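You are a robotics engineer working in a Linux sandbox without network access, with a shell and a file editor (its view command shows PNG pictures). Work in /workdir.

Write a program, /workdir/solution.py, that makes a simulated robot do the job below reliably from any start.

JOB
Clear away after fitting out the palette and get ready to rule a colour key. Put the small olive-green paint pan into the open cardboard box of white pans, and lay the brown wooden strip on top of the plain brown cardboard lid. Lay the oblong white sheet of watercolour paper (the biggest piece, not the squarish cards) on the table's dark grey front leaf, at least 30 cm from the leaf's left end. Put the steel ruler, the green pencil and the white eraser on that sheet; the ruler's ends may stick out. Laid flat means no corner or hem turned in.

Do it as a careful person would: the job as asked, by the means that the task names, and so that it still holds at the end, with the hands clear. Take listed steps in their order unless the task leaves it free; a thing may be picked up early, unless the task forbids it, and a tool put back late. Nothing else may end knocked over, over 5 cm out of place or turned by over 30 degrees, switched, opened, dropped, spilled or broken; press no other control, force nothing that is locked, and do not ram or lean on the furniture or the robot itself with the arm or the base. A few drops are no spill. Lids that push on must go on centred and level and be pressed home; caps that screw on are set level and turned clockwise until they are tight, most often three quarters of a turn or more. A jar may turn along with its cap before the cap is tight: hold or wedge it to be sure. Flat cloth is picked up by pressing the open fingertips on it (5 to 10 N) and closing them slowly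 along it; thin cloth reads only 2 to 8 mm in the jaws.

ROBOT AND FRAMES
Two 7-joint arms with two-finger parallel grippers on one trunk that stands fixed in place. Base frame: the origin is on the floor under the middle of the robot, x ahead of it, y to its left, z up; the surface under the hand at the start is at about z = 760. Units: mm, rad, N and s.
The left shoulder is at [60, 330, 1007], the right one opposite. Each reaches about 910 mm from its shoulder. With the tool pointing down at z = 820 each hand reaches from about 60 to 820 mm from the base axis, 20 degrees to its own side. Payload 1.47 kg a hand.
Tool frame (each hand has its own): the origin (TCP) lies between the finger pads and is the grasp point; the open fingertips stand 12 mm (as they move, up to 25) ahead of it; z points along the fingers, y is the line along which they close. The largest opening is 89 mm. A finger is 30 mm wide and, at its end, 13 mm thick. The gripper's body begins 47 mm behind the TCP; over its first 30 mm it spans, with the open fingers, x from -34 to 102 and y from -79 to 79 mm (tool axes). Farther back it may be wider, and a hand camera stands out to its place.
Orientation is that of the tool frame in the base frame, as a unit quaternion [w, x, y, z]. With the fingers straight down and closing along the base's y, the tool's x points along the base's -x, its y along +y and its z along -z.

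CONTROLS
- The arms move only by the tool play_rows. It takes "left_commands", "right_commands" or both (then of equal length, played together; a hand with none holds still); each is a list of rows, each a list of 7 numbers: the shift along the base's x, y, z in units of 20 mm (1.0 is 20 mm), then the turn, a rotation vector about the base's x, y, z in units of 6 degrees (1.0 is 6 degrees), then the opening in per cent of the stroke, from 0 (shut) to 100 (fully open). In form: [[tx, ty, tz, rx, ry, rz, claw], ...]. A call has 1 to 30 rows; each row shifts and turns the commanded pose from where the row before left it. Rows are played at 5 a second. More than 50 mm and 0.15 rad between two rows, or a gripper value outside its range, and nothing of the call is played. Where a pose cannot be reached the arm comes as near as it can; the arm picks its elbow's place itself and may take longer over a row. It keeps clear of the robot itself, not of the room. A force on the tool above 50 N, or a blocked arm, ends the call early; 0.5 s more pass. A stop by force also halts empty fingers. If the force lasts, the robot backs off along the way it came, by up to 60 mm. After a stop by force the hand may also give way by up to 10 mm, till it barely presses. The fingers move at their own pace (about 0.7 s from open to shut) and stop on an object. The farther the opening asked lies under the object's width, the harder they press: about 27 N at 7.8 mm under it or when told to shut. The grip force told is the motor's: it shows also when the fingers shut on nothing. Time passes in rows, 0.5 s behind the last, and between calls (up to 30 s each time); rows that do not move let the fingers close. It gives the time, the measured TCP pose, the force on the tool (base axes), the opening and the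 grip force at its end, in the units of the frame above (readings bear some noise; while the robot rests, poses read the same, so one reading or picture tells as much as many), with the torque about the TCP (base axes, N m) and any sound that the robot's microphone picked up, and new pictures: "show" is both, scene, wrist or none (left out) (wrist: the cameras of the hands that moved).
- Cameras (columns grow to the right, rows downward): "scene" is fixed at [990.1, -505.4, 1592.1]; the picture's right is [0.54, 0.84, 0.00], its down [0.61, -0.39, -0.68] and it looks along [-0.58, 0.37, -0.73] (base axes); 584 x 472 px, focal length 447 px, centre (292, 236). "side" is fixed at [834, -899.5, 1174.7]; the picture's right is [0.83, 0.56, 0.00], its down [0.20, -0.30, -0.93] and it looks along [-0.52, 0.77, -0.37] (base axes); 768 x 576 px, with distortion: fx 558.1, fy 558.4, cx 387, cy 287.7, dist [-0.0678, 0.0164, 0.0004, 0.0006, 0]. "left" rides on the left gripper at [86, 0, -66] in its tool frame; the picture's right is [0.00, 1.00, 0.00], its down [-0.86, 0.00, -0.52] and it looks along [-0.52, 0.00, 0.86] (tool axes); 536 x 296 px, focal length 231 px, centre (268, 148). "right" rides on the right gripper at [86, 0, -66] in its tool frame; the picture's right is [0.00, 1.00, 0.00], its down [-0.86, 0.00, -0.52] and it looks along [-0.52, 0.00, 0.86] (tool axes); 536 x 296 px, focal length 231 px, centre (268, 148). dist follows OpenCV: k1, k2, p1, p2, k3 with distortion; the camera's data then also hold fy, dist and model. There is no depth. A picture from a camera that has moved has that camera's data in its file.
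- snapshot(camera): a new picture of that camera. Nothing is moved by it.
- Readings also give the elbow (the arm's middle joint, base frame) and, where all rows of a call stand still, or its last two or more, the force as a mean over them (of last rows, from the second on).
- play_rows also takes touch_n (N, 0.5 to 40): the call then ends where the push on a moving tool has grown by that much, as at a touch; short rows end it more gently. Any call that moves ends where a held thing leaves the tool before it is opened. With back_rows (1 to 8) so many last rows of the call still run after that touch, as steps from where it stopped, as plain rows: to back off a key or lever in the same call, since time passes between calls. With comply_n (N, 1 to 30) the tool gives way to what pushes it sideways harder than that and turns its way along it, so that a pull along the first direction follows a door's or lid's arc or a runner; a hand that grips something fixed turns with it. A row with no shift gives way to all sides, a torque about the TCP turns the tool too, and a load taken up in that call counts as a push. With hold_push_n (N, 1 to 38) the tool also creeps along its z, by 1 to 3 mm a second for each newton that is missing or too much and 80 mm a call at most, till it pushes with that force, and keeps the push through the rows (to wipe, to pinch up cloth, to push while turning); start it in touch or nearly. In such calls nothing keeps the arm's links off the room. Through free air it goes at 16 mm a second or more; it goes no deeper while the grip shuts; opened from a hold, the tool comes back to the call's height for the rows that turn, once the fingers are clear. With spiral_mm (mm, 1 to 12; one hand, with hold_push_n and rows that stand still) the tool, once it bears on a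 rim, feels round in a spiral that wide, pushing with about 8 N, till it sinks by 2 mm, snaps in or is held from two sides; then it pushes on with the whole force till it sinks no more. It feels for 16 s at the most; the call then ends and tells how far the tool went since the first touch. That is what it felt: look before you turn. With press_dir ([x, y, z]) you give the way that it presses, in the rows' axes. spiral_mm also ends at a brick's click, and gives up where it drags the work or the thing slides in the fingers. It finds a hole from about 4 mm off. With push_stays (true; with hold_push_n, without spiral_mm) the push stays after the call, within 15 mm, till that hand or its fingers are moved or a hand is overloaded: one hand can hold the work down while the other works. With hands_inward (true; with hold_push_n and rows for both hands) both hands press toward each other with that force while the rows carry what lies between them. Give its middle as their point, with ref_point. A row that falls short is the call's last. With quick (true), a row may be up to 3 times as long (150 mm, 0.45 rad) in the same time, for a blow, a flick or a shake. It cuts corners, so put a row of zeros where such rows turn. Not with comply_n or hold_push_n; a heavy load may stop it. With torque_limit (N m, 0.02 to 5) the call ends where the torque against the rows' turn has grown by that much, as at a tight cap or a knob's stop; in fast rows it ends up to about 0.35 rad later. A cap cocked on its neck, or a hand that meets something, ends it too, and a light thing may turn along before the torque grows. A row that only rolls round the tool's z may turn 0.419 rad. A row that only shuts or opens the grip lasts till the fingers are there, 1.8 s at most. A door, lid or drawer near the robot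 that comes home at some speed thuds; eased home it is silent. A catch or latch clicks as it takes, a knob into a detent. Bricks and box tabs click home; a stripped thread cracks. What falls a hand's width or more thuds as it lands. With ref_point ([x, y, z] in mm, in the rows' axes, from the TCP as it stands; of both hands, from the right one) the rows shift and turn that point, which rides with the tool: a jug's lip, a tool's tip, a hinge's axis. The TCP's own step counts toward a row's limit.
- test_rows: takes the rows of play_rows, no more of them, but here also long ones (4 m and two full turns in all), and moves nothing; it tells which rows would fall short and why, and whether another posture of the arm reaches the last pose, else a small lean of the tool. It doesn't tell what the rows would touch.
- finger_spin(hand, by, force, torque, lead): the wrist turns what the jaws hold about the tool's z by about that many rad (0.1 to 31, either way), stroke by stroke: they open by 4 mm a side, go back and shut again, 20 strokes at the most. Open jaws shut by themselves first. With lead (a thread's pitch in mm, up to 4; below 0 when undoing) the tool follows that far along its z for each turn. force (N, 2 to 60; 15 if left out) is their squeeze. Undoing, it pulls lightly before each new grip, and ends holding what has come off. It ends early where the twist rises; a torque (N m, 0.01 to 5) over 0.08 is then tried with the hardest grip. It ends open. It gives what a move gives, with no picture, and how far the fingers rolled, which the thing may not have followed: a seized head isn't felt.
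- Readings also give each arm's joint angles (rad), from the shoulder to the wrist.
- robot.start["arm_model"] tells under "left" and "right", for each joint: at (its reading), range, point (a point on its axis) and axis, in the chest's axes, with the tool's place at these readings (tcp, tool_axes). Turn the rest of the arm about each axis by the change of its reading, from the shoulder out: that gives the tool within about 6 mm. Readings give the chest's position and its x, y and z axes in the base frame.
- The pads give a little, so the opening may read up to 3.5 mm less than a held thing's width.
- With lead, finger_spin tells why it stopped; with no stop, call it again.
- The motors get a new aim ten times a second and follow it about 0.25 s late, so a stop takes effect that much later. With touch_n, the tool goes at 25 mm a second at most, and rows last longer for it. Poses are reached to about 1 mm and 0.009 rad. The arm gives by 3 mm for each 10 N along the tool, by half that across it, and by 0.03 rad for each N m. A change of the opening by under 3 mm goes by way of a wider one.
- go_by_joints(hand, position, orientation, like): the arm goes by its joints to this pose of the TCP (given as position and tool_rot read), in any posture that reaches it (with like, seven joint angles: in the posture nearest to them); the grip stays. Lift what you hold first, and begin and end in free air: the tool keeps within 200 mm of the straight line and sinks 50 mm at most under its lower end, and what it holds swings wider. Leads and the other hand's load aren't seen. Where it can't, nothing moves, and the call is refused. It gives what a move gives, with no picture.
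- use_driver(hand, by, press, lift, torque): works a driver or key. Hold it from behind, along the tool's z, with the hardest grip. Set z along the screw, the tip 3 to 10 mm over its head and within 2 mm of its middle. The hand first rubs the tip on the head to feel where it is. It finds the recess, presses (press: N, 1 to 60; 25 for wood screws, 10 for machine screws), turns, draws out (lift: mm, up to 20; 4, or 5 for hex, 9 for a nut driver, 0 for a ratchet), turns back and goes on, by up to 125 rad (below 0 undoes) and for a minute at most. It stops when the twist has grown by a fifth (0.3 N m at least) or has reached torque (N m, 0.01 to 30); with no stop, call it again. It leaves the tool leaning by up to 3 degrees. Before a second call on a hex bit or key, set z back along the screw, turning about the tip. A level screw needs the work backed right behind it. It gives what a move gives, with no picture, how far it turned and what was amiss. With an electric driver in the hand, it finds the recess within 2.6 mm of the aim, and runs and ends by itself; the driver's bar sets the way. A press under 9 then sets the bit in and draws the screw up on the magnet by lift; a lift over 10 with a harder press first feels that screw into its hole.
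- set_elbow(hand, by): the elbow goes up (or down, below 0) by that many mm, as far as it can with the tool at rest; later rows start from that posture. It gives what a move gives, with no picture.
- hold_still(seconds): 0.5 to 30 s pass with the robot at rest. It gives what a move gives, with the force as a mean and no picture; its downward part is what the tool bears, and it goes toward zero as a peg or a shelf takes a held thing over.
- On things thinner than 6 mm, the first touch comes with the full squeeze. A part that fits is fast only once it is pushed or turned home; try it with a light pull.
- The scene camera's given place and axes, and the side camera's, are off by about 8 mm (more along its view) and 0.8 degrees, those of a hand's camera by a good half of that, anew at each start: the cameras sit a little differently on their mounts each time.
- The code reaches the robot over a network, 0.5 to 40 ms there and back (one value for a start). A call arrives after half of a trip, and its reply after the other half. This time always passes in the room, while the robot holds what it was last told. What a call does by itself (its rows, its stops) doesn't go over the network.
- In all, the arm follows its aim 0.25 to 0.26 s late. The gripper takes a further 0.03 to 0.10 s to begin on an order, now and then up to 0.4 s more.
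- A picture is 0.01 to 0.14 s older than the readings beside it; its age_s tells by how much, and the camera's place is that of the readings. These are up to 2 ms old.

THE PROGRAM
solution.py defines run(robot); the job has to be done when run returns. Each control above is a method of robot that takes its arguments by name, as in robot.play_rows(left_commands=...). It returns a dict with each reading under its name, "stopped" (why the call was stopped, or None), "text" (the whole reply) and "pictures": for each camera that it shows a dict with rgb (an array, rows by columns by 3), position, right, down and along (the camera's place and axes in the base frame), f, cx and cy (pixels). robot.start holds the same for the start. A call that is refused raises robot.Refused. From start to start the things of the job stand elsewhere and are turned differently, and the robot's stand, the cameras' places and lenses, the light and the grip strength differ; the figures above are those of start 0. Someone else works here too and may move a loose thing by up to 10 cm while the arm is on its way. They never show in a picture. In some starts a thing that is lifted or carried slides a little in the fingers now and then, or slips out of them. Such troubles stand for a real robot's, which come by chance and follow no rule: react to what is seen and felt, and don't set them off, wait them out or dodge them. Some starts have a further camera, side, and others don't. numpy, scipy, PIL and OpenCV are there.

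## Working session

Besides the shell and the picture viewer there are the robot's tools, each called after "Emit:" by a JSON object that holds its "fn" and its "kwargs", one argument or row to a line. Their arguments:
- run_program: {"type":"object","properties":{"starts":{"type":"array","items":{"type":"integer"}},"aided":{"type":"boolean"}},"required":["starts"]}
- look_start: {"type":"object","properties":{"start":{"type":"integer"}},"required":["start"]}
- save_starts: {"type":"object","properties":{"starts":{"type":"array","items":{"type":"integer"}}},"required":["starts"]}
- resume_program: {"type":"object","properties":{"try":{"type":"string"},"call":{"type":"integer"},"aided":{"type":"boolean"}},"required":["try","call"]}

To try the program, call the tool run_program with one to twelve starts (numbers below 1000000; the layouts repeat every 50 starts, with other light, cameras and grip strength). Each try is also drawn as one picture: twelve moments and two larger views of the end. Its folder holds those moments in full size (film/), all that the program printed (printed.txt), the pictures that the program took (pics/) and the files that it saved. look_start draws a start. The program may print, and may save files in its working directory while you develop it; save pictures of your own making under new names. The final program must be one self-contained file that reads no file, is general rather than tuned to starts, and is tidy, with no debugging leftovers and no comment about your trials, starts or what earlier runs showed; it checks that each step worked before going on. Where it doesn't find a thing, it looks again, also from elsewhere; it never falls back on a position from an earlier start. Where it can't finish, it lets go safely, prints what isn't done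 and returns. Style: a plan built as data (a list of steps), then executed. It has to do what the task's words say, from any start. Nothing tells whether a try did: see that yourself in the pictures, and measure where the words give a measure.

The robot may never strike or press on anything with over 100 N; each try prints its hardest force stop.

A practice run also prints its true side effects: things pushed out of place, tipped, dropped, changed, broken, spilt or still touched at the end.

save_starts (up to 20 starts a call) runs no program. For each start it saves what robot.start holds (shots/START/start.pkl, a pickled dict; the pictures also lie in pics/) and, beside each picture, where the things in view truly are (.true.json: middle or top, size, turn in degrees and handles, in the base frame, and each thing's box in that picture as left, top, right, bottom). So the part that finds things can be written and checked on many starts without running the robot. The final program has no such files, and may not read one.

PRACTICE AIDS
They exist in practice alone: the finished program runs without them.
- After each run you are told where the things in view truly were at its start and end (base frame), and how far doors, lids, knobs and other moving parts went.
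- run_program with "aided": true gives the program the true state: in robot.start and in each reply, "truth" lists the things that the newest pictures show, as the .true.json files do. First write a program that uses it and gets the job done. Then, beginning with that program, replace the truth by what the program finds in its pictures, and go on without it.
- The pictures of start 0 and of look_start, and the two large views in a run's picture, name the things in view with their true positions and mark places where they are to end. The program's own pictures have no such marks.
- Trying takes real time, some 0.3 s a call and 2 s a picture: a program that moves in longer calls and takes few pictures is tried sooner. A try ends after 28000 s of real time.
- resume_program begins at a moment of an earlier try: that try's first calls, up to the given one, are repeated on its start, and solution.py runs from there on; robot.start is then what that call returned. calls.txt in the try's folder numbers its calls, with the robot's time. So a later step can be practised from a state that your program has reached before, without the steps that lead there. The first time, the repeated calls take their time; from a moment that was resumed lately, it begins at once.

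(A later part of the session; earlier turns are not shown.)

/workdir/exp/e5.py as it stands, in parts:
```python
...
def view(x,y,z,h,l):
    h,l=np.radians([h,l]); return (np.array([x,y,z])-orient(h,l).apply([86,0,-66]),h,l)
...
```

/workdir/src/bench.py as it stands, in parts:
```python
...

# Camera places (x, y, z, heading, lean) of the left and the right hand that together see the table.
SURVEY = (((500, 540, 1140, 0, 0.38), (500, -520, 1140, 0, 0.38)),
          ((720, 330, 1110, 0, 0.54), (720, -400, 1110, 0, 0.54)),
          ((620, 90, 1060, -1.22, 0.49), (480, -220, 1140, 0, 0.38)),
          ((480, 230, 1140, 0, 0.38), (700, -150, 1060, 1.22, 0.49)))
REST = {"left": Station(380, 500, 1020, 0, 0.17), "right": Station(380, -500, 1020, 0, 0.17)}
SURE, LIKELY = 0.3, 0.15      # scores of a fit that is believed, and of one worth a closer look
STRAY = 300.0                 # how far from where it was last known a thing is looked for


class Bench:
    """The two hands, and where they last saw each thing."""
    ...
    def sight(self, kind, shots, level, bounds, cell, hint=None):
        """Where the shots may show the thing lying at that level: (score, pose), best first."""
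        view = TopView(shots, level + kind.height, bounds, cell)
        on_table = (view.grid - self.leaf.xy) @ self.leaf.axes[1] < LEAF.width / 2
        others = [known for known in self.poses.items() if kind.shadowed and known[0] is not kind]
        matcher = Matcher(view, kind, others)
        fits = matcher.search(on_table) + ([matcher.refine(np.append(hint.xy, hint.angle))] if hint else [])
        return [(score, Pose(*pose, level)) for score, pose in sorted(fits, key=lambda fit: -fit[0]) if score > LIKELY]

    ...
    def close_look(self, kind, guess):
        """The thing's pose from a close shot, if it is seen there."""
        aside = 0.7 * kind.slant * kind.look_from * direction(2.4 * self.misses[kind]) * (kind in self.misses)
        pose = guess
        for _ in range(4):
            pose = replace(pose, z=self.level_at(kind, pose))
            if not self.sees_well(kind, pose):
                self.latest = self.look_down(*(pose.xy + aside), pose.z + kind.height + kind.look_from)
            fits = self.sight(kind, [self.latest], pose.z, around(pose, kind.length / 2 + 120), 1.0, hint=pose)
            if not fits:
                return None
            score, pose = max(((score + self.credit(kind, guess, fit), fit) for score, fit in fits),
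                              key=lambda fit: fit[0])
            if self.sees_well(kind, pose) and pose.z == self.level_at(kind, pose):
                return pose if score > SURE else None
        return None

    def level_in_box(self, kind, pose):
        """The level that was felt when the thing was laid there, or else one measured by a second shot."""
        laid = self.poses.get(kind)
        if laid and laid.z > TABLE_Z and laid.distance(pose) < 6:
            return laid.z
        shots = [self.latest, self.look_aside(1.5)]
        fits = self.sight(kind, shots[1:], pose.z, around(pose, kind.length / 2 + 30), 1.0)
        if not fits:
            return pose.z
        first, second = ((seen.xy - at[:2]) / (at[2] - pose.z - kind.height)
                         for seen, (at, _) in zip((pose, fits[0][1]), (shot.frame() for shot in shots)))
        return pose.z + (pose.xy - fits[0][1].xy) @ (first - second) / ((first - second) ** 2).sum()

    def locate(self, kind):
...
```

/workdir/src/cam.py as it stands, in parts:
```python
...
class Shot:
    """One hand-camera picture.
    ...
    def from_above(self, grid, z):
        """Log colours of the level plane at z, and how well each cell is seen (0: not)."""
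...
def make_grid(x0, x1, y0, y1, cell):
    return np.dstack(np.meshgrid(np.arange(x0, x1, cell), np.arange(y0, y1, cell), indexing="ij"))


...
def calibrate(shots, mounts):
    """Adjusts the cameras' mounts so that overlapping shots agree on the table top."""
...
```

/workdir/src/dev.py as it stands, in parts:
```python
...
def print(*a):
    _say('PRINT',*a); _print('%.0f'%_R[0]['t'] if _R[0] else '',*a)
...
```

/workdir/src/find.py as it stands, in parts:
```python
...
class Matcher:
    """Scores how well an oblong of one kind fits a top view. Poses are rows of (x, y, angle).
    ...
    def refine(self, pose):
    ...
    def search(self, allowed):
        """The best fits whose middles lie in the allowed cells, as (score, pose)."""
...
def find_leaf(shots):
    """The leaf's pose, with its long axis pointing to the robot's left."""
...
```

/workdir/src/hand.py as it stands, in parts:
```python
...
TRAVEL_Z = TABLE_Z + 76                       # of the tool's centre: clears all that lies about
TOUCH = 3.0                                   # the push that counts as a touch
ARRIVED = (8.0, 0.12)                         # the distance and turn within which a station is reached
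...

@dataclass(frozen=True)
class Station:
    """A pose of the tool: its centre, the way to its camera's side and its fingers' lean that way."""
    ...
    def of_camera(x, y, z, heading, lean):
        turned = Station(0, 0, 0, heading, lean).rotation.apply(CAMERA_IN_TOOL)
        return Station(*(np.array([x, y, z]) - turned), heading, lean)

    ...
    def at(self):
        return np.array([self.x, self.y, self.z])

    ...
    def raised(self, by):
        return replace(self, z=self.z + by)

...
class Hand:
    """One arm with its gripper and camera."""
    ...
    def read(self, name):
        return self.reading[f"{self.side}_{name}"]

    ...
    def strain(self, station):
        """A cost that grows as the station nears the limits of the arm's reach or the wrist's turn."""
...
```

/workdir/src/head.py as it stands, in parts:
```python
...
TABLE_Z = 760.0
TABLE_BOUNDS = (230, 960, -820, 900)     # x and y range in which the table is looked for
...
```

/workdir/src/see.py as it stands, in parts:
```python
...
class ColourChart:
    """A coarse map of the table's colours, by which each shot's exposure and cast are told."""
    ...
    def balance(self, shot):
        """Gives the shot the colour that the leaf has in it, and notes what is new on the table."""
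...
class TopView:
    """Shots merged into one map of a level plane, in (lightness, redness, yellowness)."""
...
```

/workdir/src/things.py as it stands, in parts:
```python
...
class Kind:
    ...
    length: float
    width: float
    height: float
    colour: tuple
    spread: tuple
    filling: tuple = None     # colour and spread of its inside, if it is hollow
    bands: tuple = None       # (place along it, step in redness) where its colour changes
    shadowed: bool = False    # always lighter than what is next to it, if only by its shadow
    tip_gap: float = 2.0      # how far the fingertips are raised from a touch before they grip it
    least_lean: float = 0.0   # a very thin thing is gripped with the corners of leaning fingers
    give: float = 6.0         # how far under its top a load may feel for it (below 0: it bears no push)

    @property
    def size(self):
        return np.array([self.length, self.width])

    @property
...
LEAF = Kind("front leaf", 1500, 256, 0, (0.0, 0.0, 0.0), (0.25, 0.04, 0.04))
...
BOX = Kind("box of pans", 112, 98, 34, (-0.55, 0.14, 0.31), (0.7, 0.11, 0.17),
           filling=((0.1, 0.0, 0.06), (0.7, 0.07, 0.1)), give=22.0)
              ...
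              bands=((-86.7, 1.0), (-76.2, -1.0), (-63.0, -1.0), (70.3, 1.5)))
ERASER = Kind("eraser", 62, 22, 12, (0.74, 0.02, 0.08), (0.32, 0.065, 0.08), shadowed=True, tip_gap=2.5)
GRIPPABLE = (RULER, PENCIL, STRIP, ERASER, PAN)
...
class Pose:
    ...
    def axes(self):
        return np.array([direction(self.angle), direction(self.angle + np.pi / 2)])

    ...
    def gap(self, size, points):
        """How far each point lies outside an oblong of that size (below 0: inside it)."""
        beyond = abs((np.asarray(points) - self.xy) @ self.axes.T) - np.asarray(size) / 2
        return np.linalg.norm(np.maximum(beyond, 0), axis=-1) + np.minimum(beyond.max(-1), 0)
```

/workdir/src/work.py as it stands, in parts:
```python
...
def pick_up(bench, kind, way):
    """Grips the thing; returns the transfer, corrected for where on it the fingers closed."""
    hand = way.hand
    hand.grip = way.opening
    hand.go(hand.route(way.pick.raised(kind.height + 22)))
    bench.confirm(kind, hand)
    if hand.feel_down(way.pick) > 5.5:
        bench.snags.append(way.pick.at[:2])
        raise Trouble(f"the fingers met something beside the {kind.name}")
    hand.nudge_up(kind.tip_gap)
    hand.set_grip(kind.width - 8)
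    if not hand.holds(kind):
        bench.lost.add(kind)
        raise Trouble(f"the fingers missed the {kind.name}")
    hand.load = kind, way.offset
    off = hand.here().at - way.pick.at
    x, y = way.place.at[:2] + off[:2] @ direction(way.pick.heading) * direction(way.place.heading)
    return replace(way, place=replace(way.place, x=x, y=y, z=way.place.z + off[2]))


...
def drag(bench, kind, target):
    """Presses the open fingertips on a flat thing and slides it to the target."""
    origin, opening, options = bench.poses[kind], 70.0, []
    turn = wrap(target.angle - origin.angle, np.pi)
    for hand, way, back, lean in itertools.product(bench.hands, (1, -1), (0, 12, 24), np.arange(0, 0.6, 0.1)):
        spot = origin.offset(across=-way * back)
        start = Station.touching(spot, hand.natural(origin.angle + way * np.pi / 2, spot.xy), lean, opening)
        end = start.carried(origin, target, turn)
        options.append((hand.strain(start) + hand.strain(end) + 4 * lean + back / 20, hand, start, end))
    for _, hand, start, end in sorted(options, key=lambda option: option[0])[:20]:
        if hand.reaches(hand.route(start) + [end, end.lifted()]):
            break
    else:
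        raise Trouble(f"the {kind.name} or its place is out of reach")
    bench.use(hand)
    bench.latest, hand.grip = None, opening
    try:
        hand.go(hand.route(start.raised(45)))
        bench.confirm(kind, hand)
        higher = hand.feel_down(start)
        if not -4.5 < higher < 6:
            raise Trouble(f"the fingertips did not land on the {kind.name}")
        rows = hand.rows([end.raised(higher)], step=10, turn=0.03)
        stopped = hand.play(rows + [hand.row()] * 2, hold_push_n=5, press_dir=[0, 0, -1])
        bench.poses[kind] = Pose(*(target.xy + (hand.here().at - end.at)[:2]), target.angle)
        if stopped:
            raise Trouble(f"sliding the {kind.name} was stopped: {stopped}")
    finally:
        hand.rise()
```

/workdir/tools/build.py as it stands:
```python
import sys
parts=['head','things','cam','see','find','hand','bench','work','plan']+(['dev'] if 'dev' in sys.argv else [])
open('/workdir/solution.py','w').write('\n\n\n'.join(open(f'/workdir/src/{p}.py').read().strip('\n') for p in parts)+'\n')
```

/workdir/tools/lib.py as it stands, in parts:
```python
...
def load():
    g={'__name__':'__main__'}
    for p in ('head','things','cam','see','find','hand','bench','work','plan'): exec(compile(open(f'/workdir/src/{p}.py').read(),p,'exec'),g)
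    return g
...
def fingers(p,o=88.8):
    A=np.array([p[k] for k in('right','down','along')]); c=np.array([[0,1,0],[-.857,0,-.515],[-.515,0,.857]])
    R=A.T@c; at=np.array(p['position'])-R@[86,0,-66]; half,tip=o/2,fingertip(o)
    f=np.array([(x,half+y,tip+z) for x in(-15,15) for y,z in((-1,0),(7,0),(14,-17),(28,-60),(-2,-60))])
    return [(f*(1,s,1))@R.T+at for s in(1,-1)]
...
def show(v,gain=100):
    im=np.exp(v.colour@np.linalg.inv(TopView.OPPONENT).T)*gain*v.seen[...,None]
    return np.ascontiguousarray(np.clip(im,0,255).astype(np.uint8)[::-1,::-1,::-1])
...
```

View /workdir/runs/021_start36/film.png

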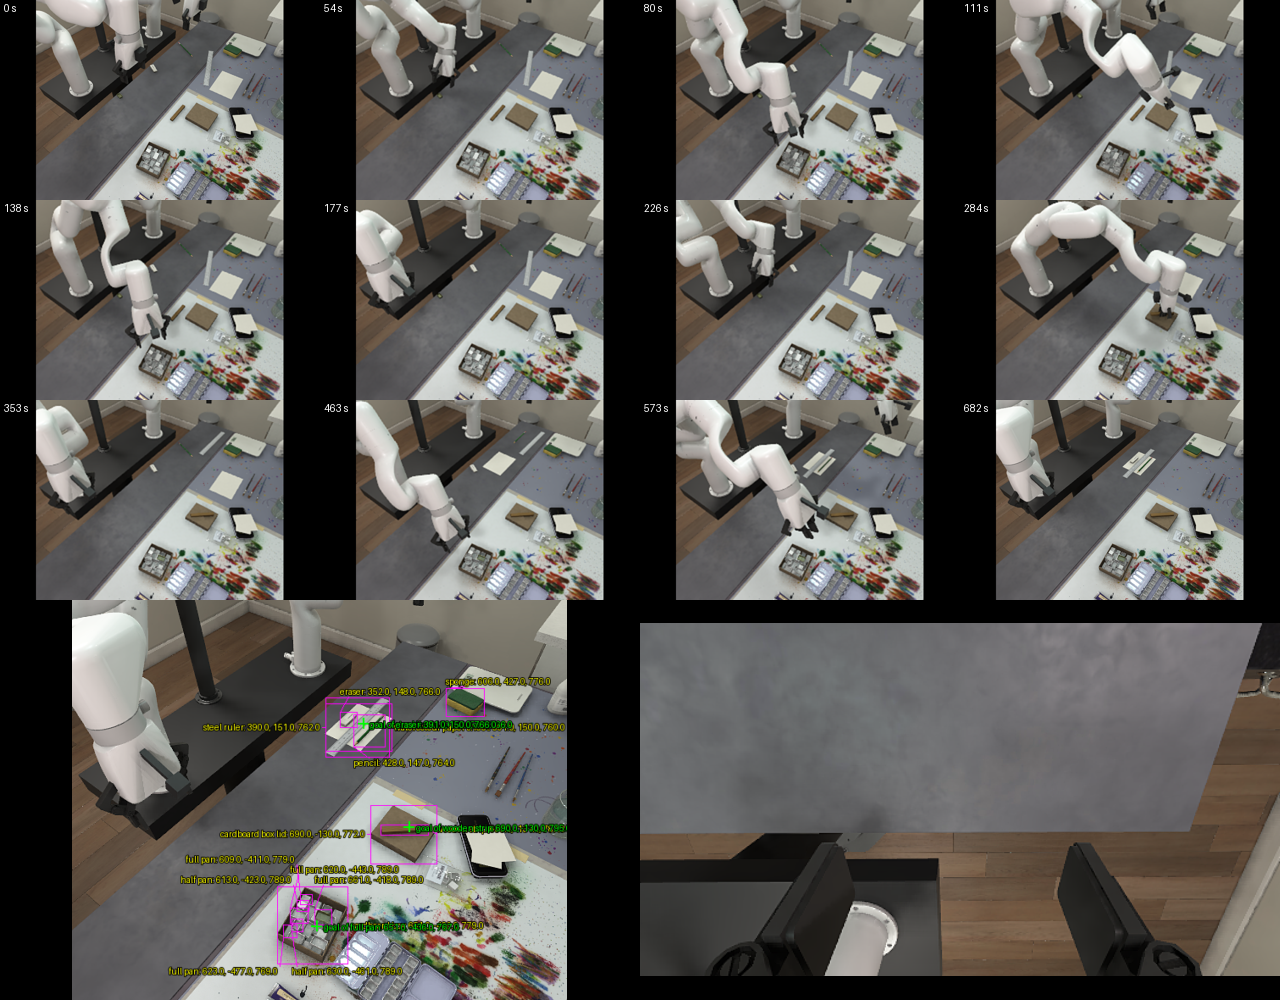

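Emit:
{"fn": "run_program", "kwargs": {
  "starts": [36,30]
}}

```text
start 36: the program ran to its end; ended at 391 s after 235 calls; force stops 0; side effects: none; picture: runs/022_start36/film.png
truly, at the start (base frame, mm): full pan middle [283.0, -260.0, 765.0], turned -102.0 degrees; cardboard box middle [636.0, -436.0, 779.0], turned 10.0 degrees; wooden strip middle [585.0, -175.0, 767.0], turned 88.0 degrees; cardboard box lid middle [690.0, -130.0, 772.0], turned -90.0 degrees; watercolour paper sheet middle [695.0, 150.0, 760.0]; table front leaf top [391.0, -200.0, 760.0], turned -90.0 degrees; steel ruler middle [550.0, 220.0, 761.0], turned -68.0 degrees; pencil middle [353.0, 281.0, 764.0], turned -27.0 degrees; eraser middle [299.0, 11.0, 766.0], turned -30.0 degrees; half pan middle [600.0, -423.0, 789.0], turned 94.0 degrees; full pan middle [594.0, -411.0, 779.0], turned 11.0 degrees; full pan middle [606.0, -443.0, 789.0], turned 103.0 degrees; full pan middle [599.0, -441.0, 779.0], turned 11.0 degrees; full pan middle [616.0, -422.0, 779.0], turned 11.0 degrees; full pan middle [618.0, -404.0, 769.0], turned 12.0 degrees; full pan middle [635.0, -420.0, 779.0], turned 11.0 degrees
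truly, at the end (base frame, mm): full pan middle [648.0, -417.0, 789.0], turned -80.0 degrees; cardboard box middle [636.0, -436.0, 779.0], turned 10.0 degrees; wooden strip middle [689.0, -129.0, 787.0], turned 40.0 degrees; cardboard box lid middle [690.0, -130.0, 772.0], turned -90.0 degrees; watercolour paper sheet middle [387.0, 151.0, 760.0]; table front leaf top [391.0, -200.0, 760.0], turned -90.0 degrees; steel ruler middle [386.0, 152.0, 762.0], turned -90.0 degrees; pencil middle [353.0, 150.0, 764.0], turned -90.0 degrees; eraser middle [424.0, 151.0, 766.0], turned -90.0 degrees; kitchen scale tare button middle [564.0, 495.0, 779.0], slid to -0.0 (shut 0.0, open 2.0); half pan middle [600.0, -423.0, 789.0], turned 94.0 degrees; full pan middle [606.0, -443.0, 789.0], turned 103.0 degrees; full pan middle [599.0, -441.0, 779.0], turned 11.0 degrees; full pan middle [594.0, -411.0, 779.0], turned 11.0 degrees; half pan middle [620.0, -462.0, 789.0], turned 12.0 degrees; full pan middle [609.0, -478.0, 769.0], turned 11.0 degrees
truly, parts that move: kitchen scale tare button slides from 0 (shut) to 2 (open) mm: -0 at the start, -0 to -0 on the way, -0 at the end; paper tin lid turns from 0 (shut) to 150 (open) degrees: -0 at the start, -0 to -0 on the way, -0 at the end
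391 All done.

start 30: the program ran to its end; ended at 483 s after 293 calls; force stops 0; side effects: none; picture: runs/022_start30/film.png
truly, at the start (base frame, mm): full pan middle [346.0, -397.0, 765.0], turned -4.0 degrees; cardboard box middle [624.0, -307.0, 779.0], turned 175.0 degrees; wooden strip middle [637.0, -192.0, 767.0], turned -43.0 degrees; cardboard box lid middle [621.0, -75.0, 772.0], turned 178.0 degrees; watercolour paper sheet middle [695.0, 250.0, 760.0]; table front leaf top [391.0, -100.0, 760.0], turned -90.0 degrees; steel ruler middle [566.0, 270.0, 761.0], turned 105.0 degrees; pencil middle [366.0, 86.0, 764.0], turned 134.0 degrees; eraser middle [423.0, 333.0, 766.0], turned 140.0 degrees; full pan middle [597.0, -274.0, 789.0], turned -92.0 degrees; half pan middle [595.0, -261.0, 779.0], turned -94.0 degrees; full pan middle [601.0, -286.0, 779.0], turned 176.0 degrees; half pan middle [614.0, -261.0, 779.0], turned -94.0 degrees; full pan middle [589.0, -305.0, 769.0], turned 174.0 degrees; full pan middle [597.0, -318.0, 779.0], turned 176.0 degrees; full pan middle [641.0, -267.0, 789.0], turned -93.0 degrees
truly, at the end (base frame, mm): full pan middle [608.0, -318.0, 789.0], turned -94.0 degrees; cardboard box middle [624.0, -307.0, 779.0], turned 175.0 degrees; wooden strip middle [621.0, -75.0, 787.0], turned -52.0 degrees; cardboard box lid middle [621.0, -75.0, 772.0], turned 178.0 degrees; watercolour paper sheet middle [392.0, 299.0, 760.0]; table front leaf top [391.0, -100.0, 760.0], turned -90.0 degrees; steel ruler middle [392.0, 299.0, 762.0], turned 91.0 degrees; pencil middle [432.0, 301.0, 764.0], turned 91.0 degrees; eraser middle [354.0, 300.0, 766.0], turned 90.0 degrees; kitchen scale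 tare button middle [564.0, 595.0, 779.0], slid to -0.0 (shut 0.0, open 2.0); sponge middle [606.0, 527.0, 776.0]; full pan middle [587.0, -339.0, 769.0], turned 177.0 degrees; full pan middle [597.0, -318.0, 779.0], turned 176.0 degrees; full pan middle [610.0, -341.0, 769.0], turned 177.0 degrees; full pan middle [589.0, -305.0, 769.0], turned 174.0 degrees; full pan middle [620.0, -323.0, 779.0], turned 176.0 degrees
truly, parts that move: kitchen scale tare button slides from 0 (shut) to 2 (open) mm: -0 at the start, -0 to -0 on the way, -0 at the end; paper tin lid turns from 0 (shut) to 150 (open) degrees: -0 at the start, -0 to -0 on the way, -0 at the end
65 olive pan in the box of pans: the olive pan is no longer where it was seen
251 ruler on the sheet: the ruler slipped out of the fingers
274 ruler on the sheet: the ruler slipped out of the fingers
483 All done.
```

```bash
cd /workdir; head -9 runs/022_start36/log.txt | cut -c1-130; grep "sight eraser" runs/022_start36/log.txt | head -3| cut -c1-130; cat runs/021_start36/pics/001_left.json | head -c 500; echo; cat > tools/t_cov.py <<'E'
from lib import *
import json
from PIL import Image
def pic(f):
    p=json.load(open(f[:-4]+'.json')); p['rgb']=np.array(Image.open(f).convert('RGB')); return p
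def survey_of(run):
    F=sorted(glob.glob(f'/workdir/runs/{run}/pics/*_left.png')+glob.glob(f'/workdir/runs/{run}/pics/*_right.png'))[:10]
    M={'left':np.zeros(6),'right':np.zeros(6)}
    S=[Shot(pic(f),M[f.split('_')[-1][:-4]],fingers(pic(f))) for f in F]
    calibrate(S,list(M.values())); ch=ColourChart()
    for s in S: ch.balance(s)
    return S
if __name__=='__main__':
    S=survey_of(sys.argv[1]); leaf=find_leaf(S); print(leaf)
    v=TopView(S,772,TABLE_BOUNDS,1.5); M=Matcher(v,ERASER)
    for sc,p in sorted(M.search(v.seen),key=lambda f:-f[0]): print('%.2f'%sc,p)
    print('true',M.refine(np.array([299,11,np.radians(-30)])))
    cv2.imwrite('/workdir/pics/m.png',show(v))
E
python3 tools/t_cov.py 021_start36
```

```text
leaf (391.3 -81.7 90.1° z760) 2.1s
sight box of pans #9 5.5s 0.42(639.0 -435.1 100.5° z760) 0.27(632.8 -429.8 10.4° z760)
sight cardboard lid #9 1.8s 0.75(690.3 -129.1 0.0° z760) 0.71(690.0 -128.8 177.8° z760)
sight sheet #9 3.7s 0.82(694.5 150.8 92.0° z760) 0.31(669.3 576.9 -0.1° z760)
sight ruler #9 3.9s 0.70(550.2 220.5 111.7° z760) 0.30(753.5 -190.7 4.5° z760)
sight pencil #9 1.9s 0.64(349.8 282.5 333.2° z760) 0.64(350.1 282.5 333.4° z760)
sight wooden strip #9 1.7s 0.80(584.6 -174.1 88.5° z760) 0.79(584.6 -174.1 88.3° z760)
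sight eraser #9 3.1s 0.41(301.4 13.1 148.4° z760) 0.38(639.5 -420.0 175.8° z760)
sight olive pan #9 1.7s 0.51(285.4 -259.2 -11.1° z760) 0.51(285.4 -259.2 -10.7° z760)
sight eraser #9 3.1s 0.41(301.4 13.1 148.4° z760) 0.38(639.5 -420.0 175.8° z760)
 127.7 sight eraser #26 0.3s 0.86(298.8 11.9 150.0° z760) 0.86(298.6 11.9 149.5° z760)
 266.5 sight eraser #47 0.3s 0.86(298.4 11.0 151.3° z760) 0.84(299.3 12.8 -29.4° z760)
{"position": [498.2, 540.3, 1137.9], "right": [-0.0001, -1.0, -0.0014], "down": [-0.9875, -0.0002, 0.1572], "along": [-0.1572, 0.0015, -0.9875], "f": 231.0, "cx": 268.0, "cy": 148.0, "age_s": 0.018}
Pose(x=np.float64(391.0), y=np.float64(-81.7), angle=np.float64(1.5707963267948966), z=760.0)
0.32 [ 842.4  -285.9     3.16]
0.31 [ 901.2 -167.8    1.8]
0.29 [549.2  500.2    1.87]
0.29 [ 843.2  -277.1     0.45]
0.29 [ 653.6  -438.      2.45]
0.28 [ 661.2  -531.1     2.33]
0.28 [ 621.1  -433.4     0.67]
0.26 [ 874.7  -160.5    -0.03]
true (0.35982030630111694, array([301.9 ,  15.  ,  -0.65]))
```

View /workdir/pics/m.png

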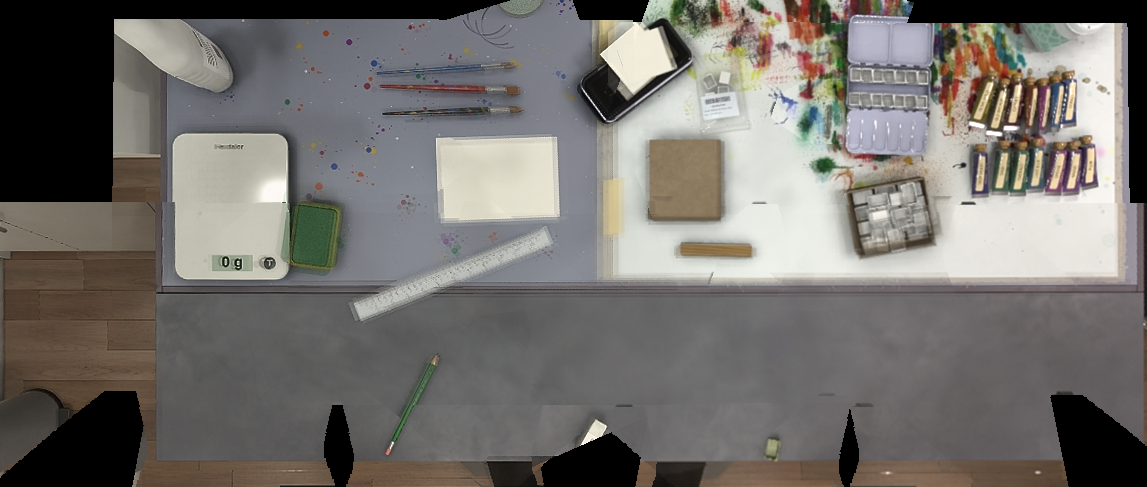

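```bash
cd /workdir; cat > tools/t_plan_cov.py <<'E'
from lib import *
def fake(place):
    st=Station.of_camera(*place); R=st.rotation; c=np.array([[0,1,0],[-.857,0,-.515],[-.515,0,.857]])
    A=R.apply(c); p=dict(position=place[:3],right=A[0],down=A[1],along=A[2],f=231.,cx=268.,cy=148.,rgb=np.zeros((296,536,3)))
    return Shot(p,np.zeros(6),fingers(p))
class R:
    start={'chest position':[0,0,1007],'arm_model':{'left':{'point':[[60,330,0]]},'right':{'point':[[60,-330,0]]}},'left_position':[400,140,1000],'right_position':[400,-200,1000]}
H=[Hand(R,'left'),Hand(R,'right')]
def cov(S):
    g=make_grid(230,960,-820,900,3.); w=[fake(p).from_above(g,770)[1] for pr in S for p in pr]
    return g,np.max(w,0),np.sum(np.array(w)>0,0)
ims=[]
for S in (SURVEY, SURVEY+(((400,400,1120,0,.38),(400,-20,1080,0.5,.38)),((400,40,1080,-0.5,.38),(400,-390,1120,0,.38))),
   SURVEY+(((380,330,1120,-1.3,.38),(380,-620,1120,1.3,.38)),),
   SURVEY+(((380,400,1120,0,.38),(380,-100,1100,1.2,.38)),((380,100,1100,-1.2,.38),(380,-400,1120,0,.38)))):
    g,w,n=cov(S); m=(g[...,0]>255)&(g[...,0]<620)&(abs(g[...,1])<700)
    print('unseen %.1f%%'%(100*(w[m]==0).mean()),[['%.1f'%h.strain(Station.of_camera(*p)) for h,p in zip(H,pr)] for pr in S],[[Station.of_camera(*p).at.round() for p in pr] for pr in S[4:]])
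    im=cv2.applyColorMap(np.uint8(w*255),cv2.COLORMAP_VIRIDIS); im[w==0]=0; im[8]=(0,0,255); ims.append(im[::-1,::-1])
cv2.imwrite('/workdir/pics/m.png',np.vstack([np.hstack(ims[:2]),np.hstack(ims[2:])]))
E
python3 tools/t_plan_cov.py
```

```text
unseen 2.5% [['0.4', '0.4'], ['0.5', '0.5'], ['0.6', '0.4'], ['0.4', '0.6']] []
unseen 0.0% [['0.4', '0.4'], ['0.5', '0.5'], ['0.6', '0.4'], ['0.4', '0.6'], ['0.3', '0.3'], ['0.3', '0.3']] [[array([ 345.,  400., 1027.]), array([351., -47., 987.])], [array([351.,  67., 987.]), array([ 345., -390., 1027.])]]
unseen 1.4% [['0.4', '0.4'], ['0.5', '0.5'], ['0.6', '0.4'], ['0.4', '0.6'], ['0.5', '1.1']] [[array([ 365.,  383., 1027.]), array([ 365., -673., 1027.])]]
unseen 0.0% [['0.4', '0.4'], ['0.5', '0.5'], ['0.6', '0.4'], ['0.4', '0.6'], ['0.3', '0.4'], ['0.4', '0.3']] [[array([ 325.,  400., 1027.]), array([ 360., -152., 1007.])], [array([ 360.,  152., 1007.]), array([ 325., -400., 1027.])]]
```

View /workdir/pics/m.png

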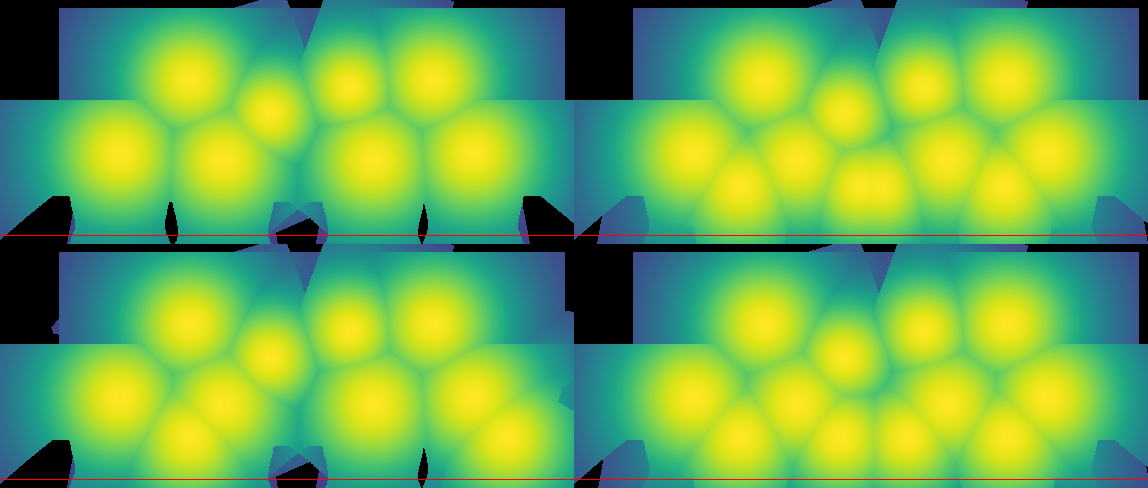

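```bash
cd /workdir; python3 - <<'E'
s=open('tools/t_plan_cov.py').read()
a=s.index("for S in ("); b=s.index("    g,w,n=cov(S)")
s=s[:a]+'''def mk(x,z,ys):
    a,b,c=ys
    return (((x,c,z,0,.38),(x,-a,z,0,.38)),((x,a,z,0,.38),(x,-c,z,0,.38)),((720,330,1110,0,.54),(720,-400,1110,0,.54)),((620,90,1060,-1.22,.49),(x,-b,z,0,.38)),((x,b,z,0,.38),(700,-150,1060,1.22,.49)))
for S in (mk(480,1140,(560,330,100)),mk(460,1140,(560,330,100))):
'''+s[b:].replace("np.vstack([np.hstack(ims[:2]),np.hstack(ims[2:])])","np.hstack(ims)")
open('tools/t_plan_cov.py','w').write(s)
E
python3 tools/t_plan_cov.py
```

```text
unseen 0.0% [['0.4', '0.4'], ['0.4', '0.4'], ['0.5', '0.5'], ['0.6', '0.3'], ['0.3', '0.6']] [[array([ 425.,  330., 1047.]), array([ 685., -192.,  961.])]]
unseen 0.0% [['0.4', '0.4'], ['0.4', '0.4'], ['0.5', '0.5'], ['0.6', '0.3'], ['0.3', '0.6']] [[array([ 405.,  330., 1047.]), array([ 685., -192.,  961.])]]
```

View /workdir/pics/m.png

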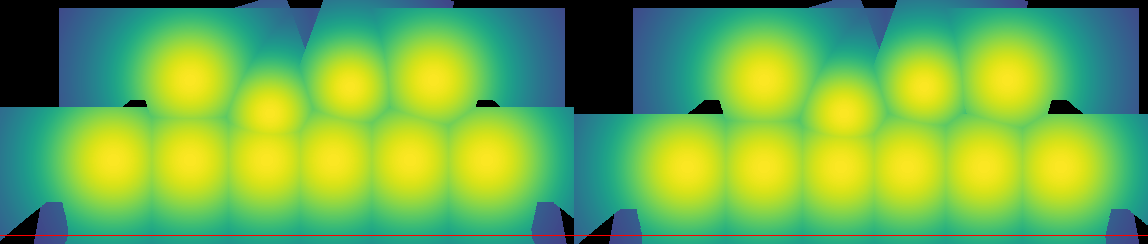

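```bash
cd /workdir; python3 - <<'E'
p='src/bench.py'; s=open(p).read()
a=s.index("# Camera places"); b=s.index("REST = ")
s=s[:a]+'''# Camera places (x, y, z, heading, lean) of the left and the right hand that together see the table;
# what the fingers hide in one shot shows in the next.
SURVEY = (((500, 560, 1140, 0, 0.38), (500, -560, 1140, 0, 0.38)),
          ((500, 330, 1140, 0, 0.38), (500, -100, 1140, 0, 0.38)),
          ((500, 100, 1140, 0, 0.38), (500, -330, 1140, 0, 0.38)),
          ((620, 90, 1060, -1.22, 0.49), (720, -400, 1110, 0, 0.54)),
          ((720, 330, 1110, 0, 0.54), (700, -150, 1060, 1.22, 0.49)))
'''+s[b:]
s=s.replace('''        on_table = (view.grid - self.leaf.xy) @ self.leaf.axes[1] < LEAF.width / 2
''','''        allowed = (view.grid - self.leaf.xy) @ self.leaf.axes[1] < LEAF.width / 2
        if kind.white and BOX in self.poses:      # the box's white pans could be taken for it
            allowed &= self.poses[BOX].gap(BOX.size, view.grid) > 0
''').replace("matcher.search(on_table)","matcher.search(allowed)")
s=s.replace('''                return pose if score > SURE else None
''','''                return pose if score > (SURE if kind in self.outlines else kind.at_first) else None
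''')
s=s.replace('''        return pose.z + (pose.xy - fits[0][1].xy) @ (first - second) / ((first - second) ** 2).sum()
''','''        rise = (pose.xy - fits[0][1].xy) @ (first - second) / ((first - second) ** 2).sum()
        return float(np.clip(pose.z + rise, TABLE_Z, TABLE_Z + BOX.height + kind.height))
''')
s=s.replace('''SURE, LIKELY = 0.3, 0.15      # scores of a fit that is believed, and of one worth a closer look
''','')
open(p,'w').write(s)
p='src/things.py'; s=open(p).read()
s=s.replace('''@dataclass(frozen=True)
class Kind:''','''SURE, LIKELY = 0.3, 0.15      # scores of a fit that is believed, and of one worth a closer look


@dataclass(frozen=True)
class Kind:''')
s=s.replace('''    tip_gap: float = 2.0 ''','''    at_first: float = SURE    # the score that it needs when first seen; more where other things look like it
    tip_gap: float = 2.0 ''')
s=s.replace('''(0.32, 0.065, 0.08), shadowed=True, tip_gap=2.5)''','''(0.32, 0.065, 0.08), shadowed=True, at_first=0.5, tip_gap=2.5)''')
open(p,'w').write(s)
p='src/hand.py'; s=open(p).read()
s=s.replace('''TOUCH = 3.0  ''','''HOVER = 45.0                                  # the fingertips' height from which they feel their way down
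TOUCH = 3.0  ''')
open(p,'w').write(s)
p='src/work.py'; s=open(p).read()
s=s.replace("way.pick.raised(kind.height + 22)","way.pick.raised(HOVER)").replace("start.raised(45)","start.raised(HOVER)")
open(p,'w').write(s)
s=open('tools/t_plan_cov.py').read()
s=s.replace("for S in (mk(480,1140,(560,330,100)),mk(460,1140,(560,330,100))):","for S in (SURVEY,):").replace("(g[...,0]<620)&(abs(g[...,1])<700)","(g[...,0]<900)&(abs(g[...,1])<630)")
open('tools/t_plan_cov.py','w').write(s)
E
python3 tools/t_plan_cov.py | cut -c1-150; python3 tools/build.py dev;  awk 'length>120{print FILENAME": "FNR}' src/{head,things,cam,see,find,hand,bench,work,plan}.py
python3 - <<'E'
import re,glob
# first close-look scores of the eraser
v=[]
for f in glob.glob('/workdir/runs/0[12][0-9]_*/log.txt'):
    L=open(f).read().split('\n')
    for i,l in enumerate(L):
        if 'outline eraser' in l:
            m=re.search(r's ([\d.]+)\(',L[i-1]); v.append((float(m[1]),f.split('/')[-2])); break
print(len(v),sorted(v)[:6])
E
grep -n " snapshot\|play_rows" runs/021_start30/calls.txt | wc -l; ls runs/021_start30/pics | grep png | tail -42 | tr '\n' ' '
```

```text
unseen 0.0% [['0.4', '0.4'], ['0.3', '0.4'], ['0.4', '0.3'], ['0.6', '0.5'], ['0.5', '0.6']] [[array([ 680.,  330., 1009.]), array([ 685., -192.,  961
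63 [(0.56, '014_start58'), (0.63, '017_start69'), (0.71, '018_start69'), (0.74, '019_start115'), (0.78, '020_start121'), (0.79, '017_start66')]
318
255_left.png 258_left.png 260_left.png 263_left.png 269_left.png 277_left.png 279_left.png 281_left.png 283_left.png 285_left.png 287_left.png 291_left.png 297_left.png 306_right.png 308_right.png 311_left.png 313_left.png 315_left.png 317_left.png 320_left.png 323_right.png 326_left.png 328_left.png 330_left.png 332_left.png 336_right.png 338_right.png 341_left.png 343_left.png 345_left.png 349_right.png 351_right.png 354_left.png 356_left.png 358_left.png 360_left.png 362_left.png 366_right.png 369_left.png 371_left.png 373_left.png 375_left.png 
```

```bash
cd /workdir; ls runs/021_start30/pics | grep png | sed -n '48,66p' | tr '\n' ' '; python3 - <<'E'
import cv2,numpy as np,glob
F=sorted(glob.glob('/workdir/runs/021_start30/pics/*.png'))
F=[f for f in F if 228<=int(f.split('/')[-1][:3])<=297]
print([f.split('/')[-1][:3] for f in F])
ims=[]
for f in F[:20]:
    im=cv2.resize(cv2.imread(f),(322,178),interpolation=cv2.INTER_AREA); cv2.putText(im,f.split('/')[-1][:3],(4,14),0,.5,(0,255,255),1); ims.append(im)
while len(ims)%5: ims.append(ims[0]*0)
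cv2.imwrite('/workdir/pics/m.png',np.vstack([np.hstack(ims[i:i+5]) for i in range(0,len(ims),5)]))
E
```

```text
182_left.png 184_left.png 187_left.png 189_left.png 192_left.png 203_left.png 205_left.png 207_left.png 209_left.png 211_left.png 214_left.png 216_left.png 218_left.png 220_left.png 222_left.png 224_left.png 227_left.png 229_left.png 231_left.png ['229', '231', '234', '240', '249', '251', '253', '255', '258', '260', '263', '269', '277', '279', '281', '283', '285', '287', '291', '297']
```

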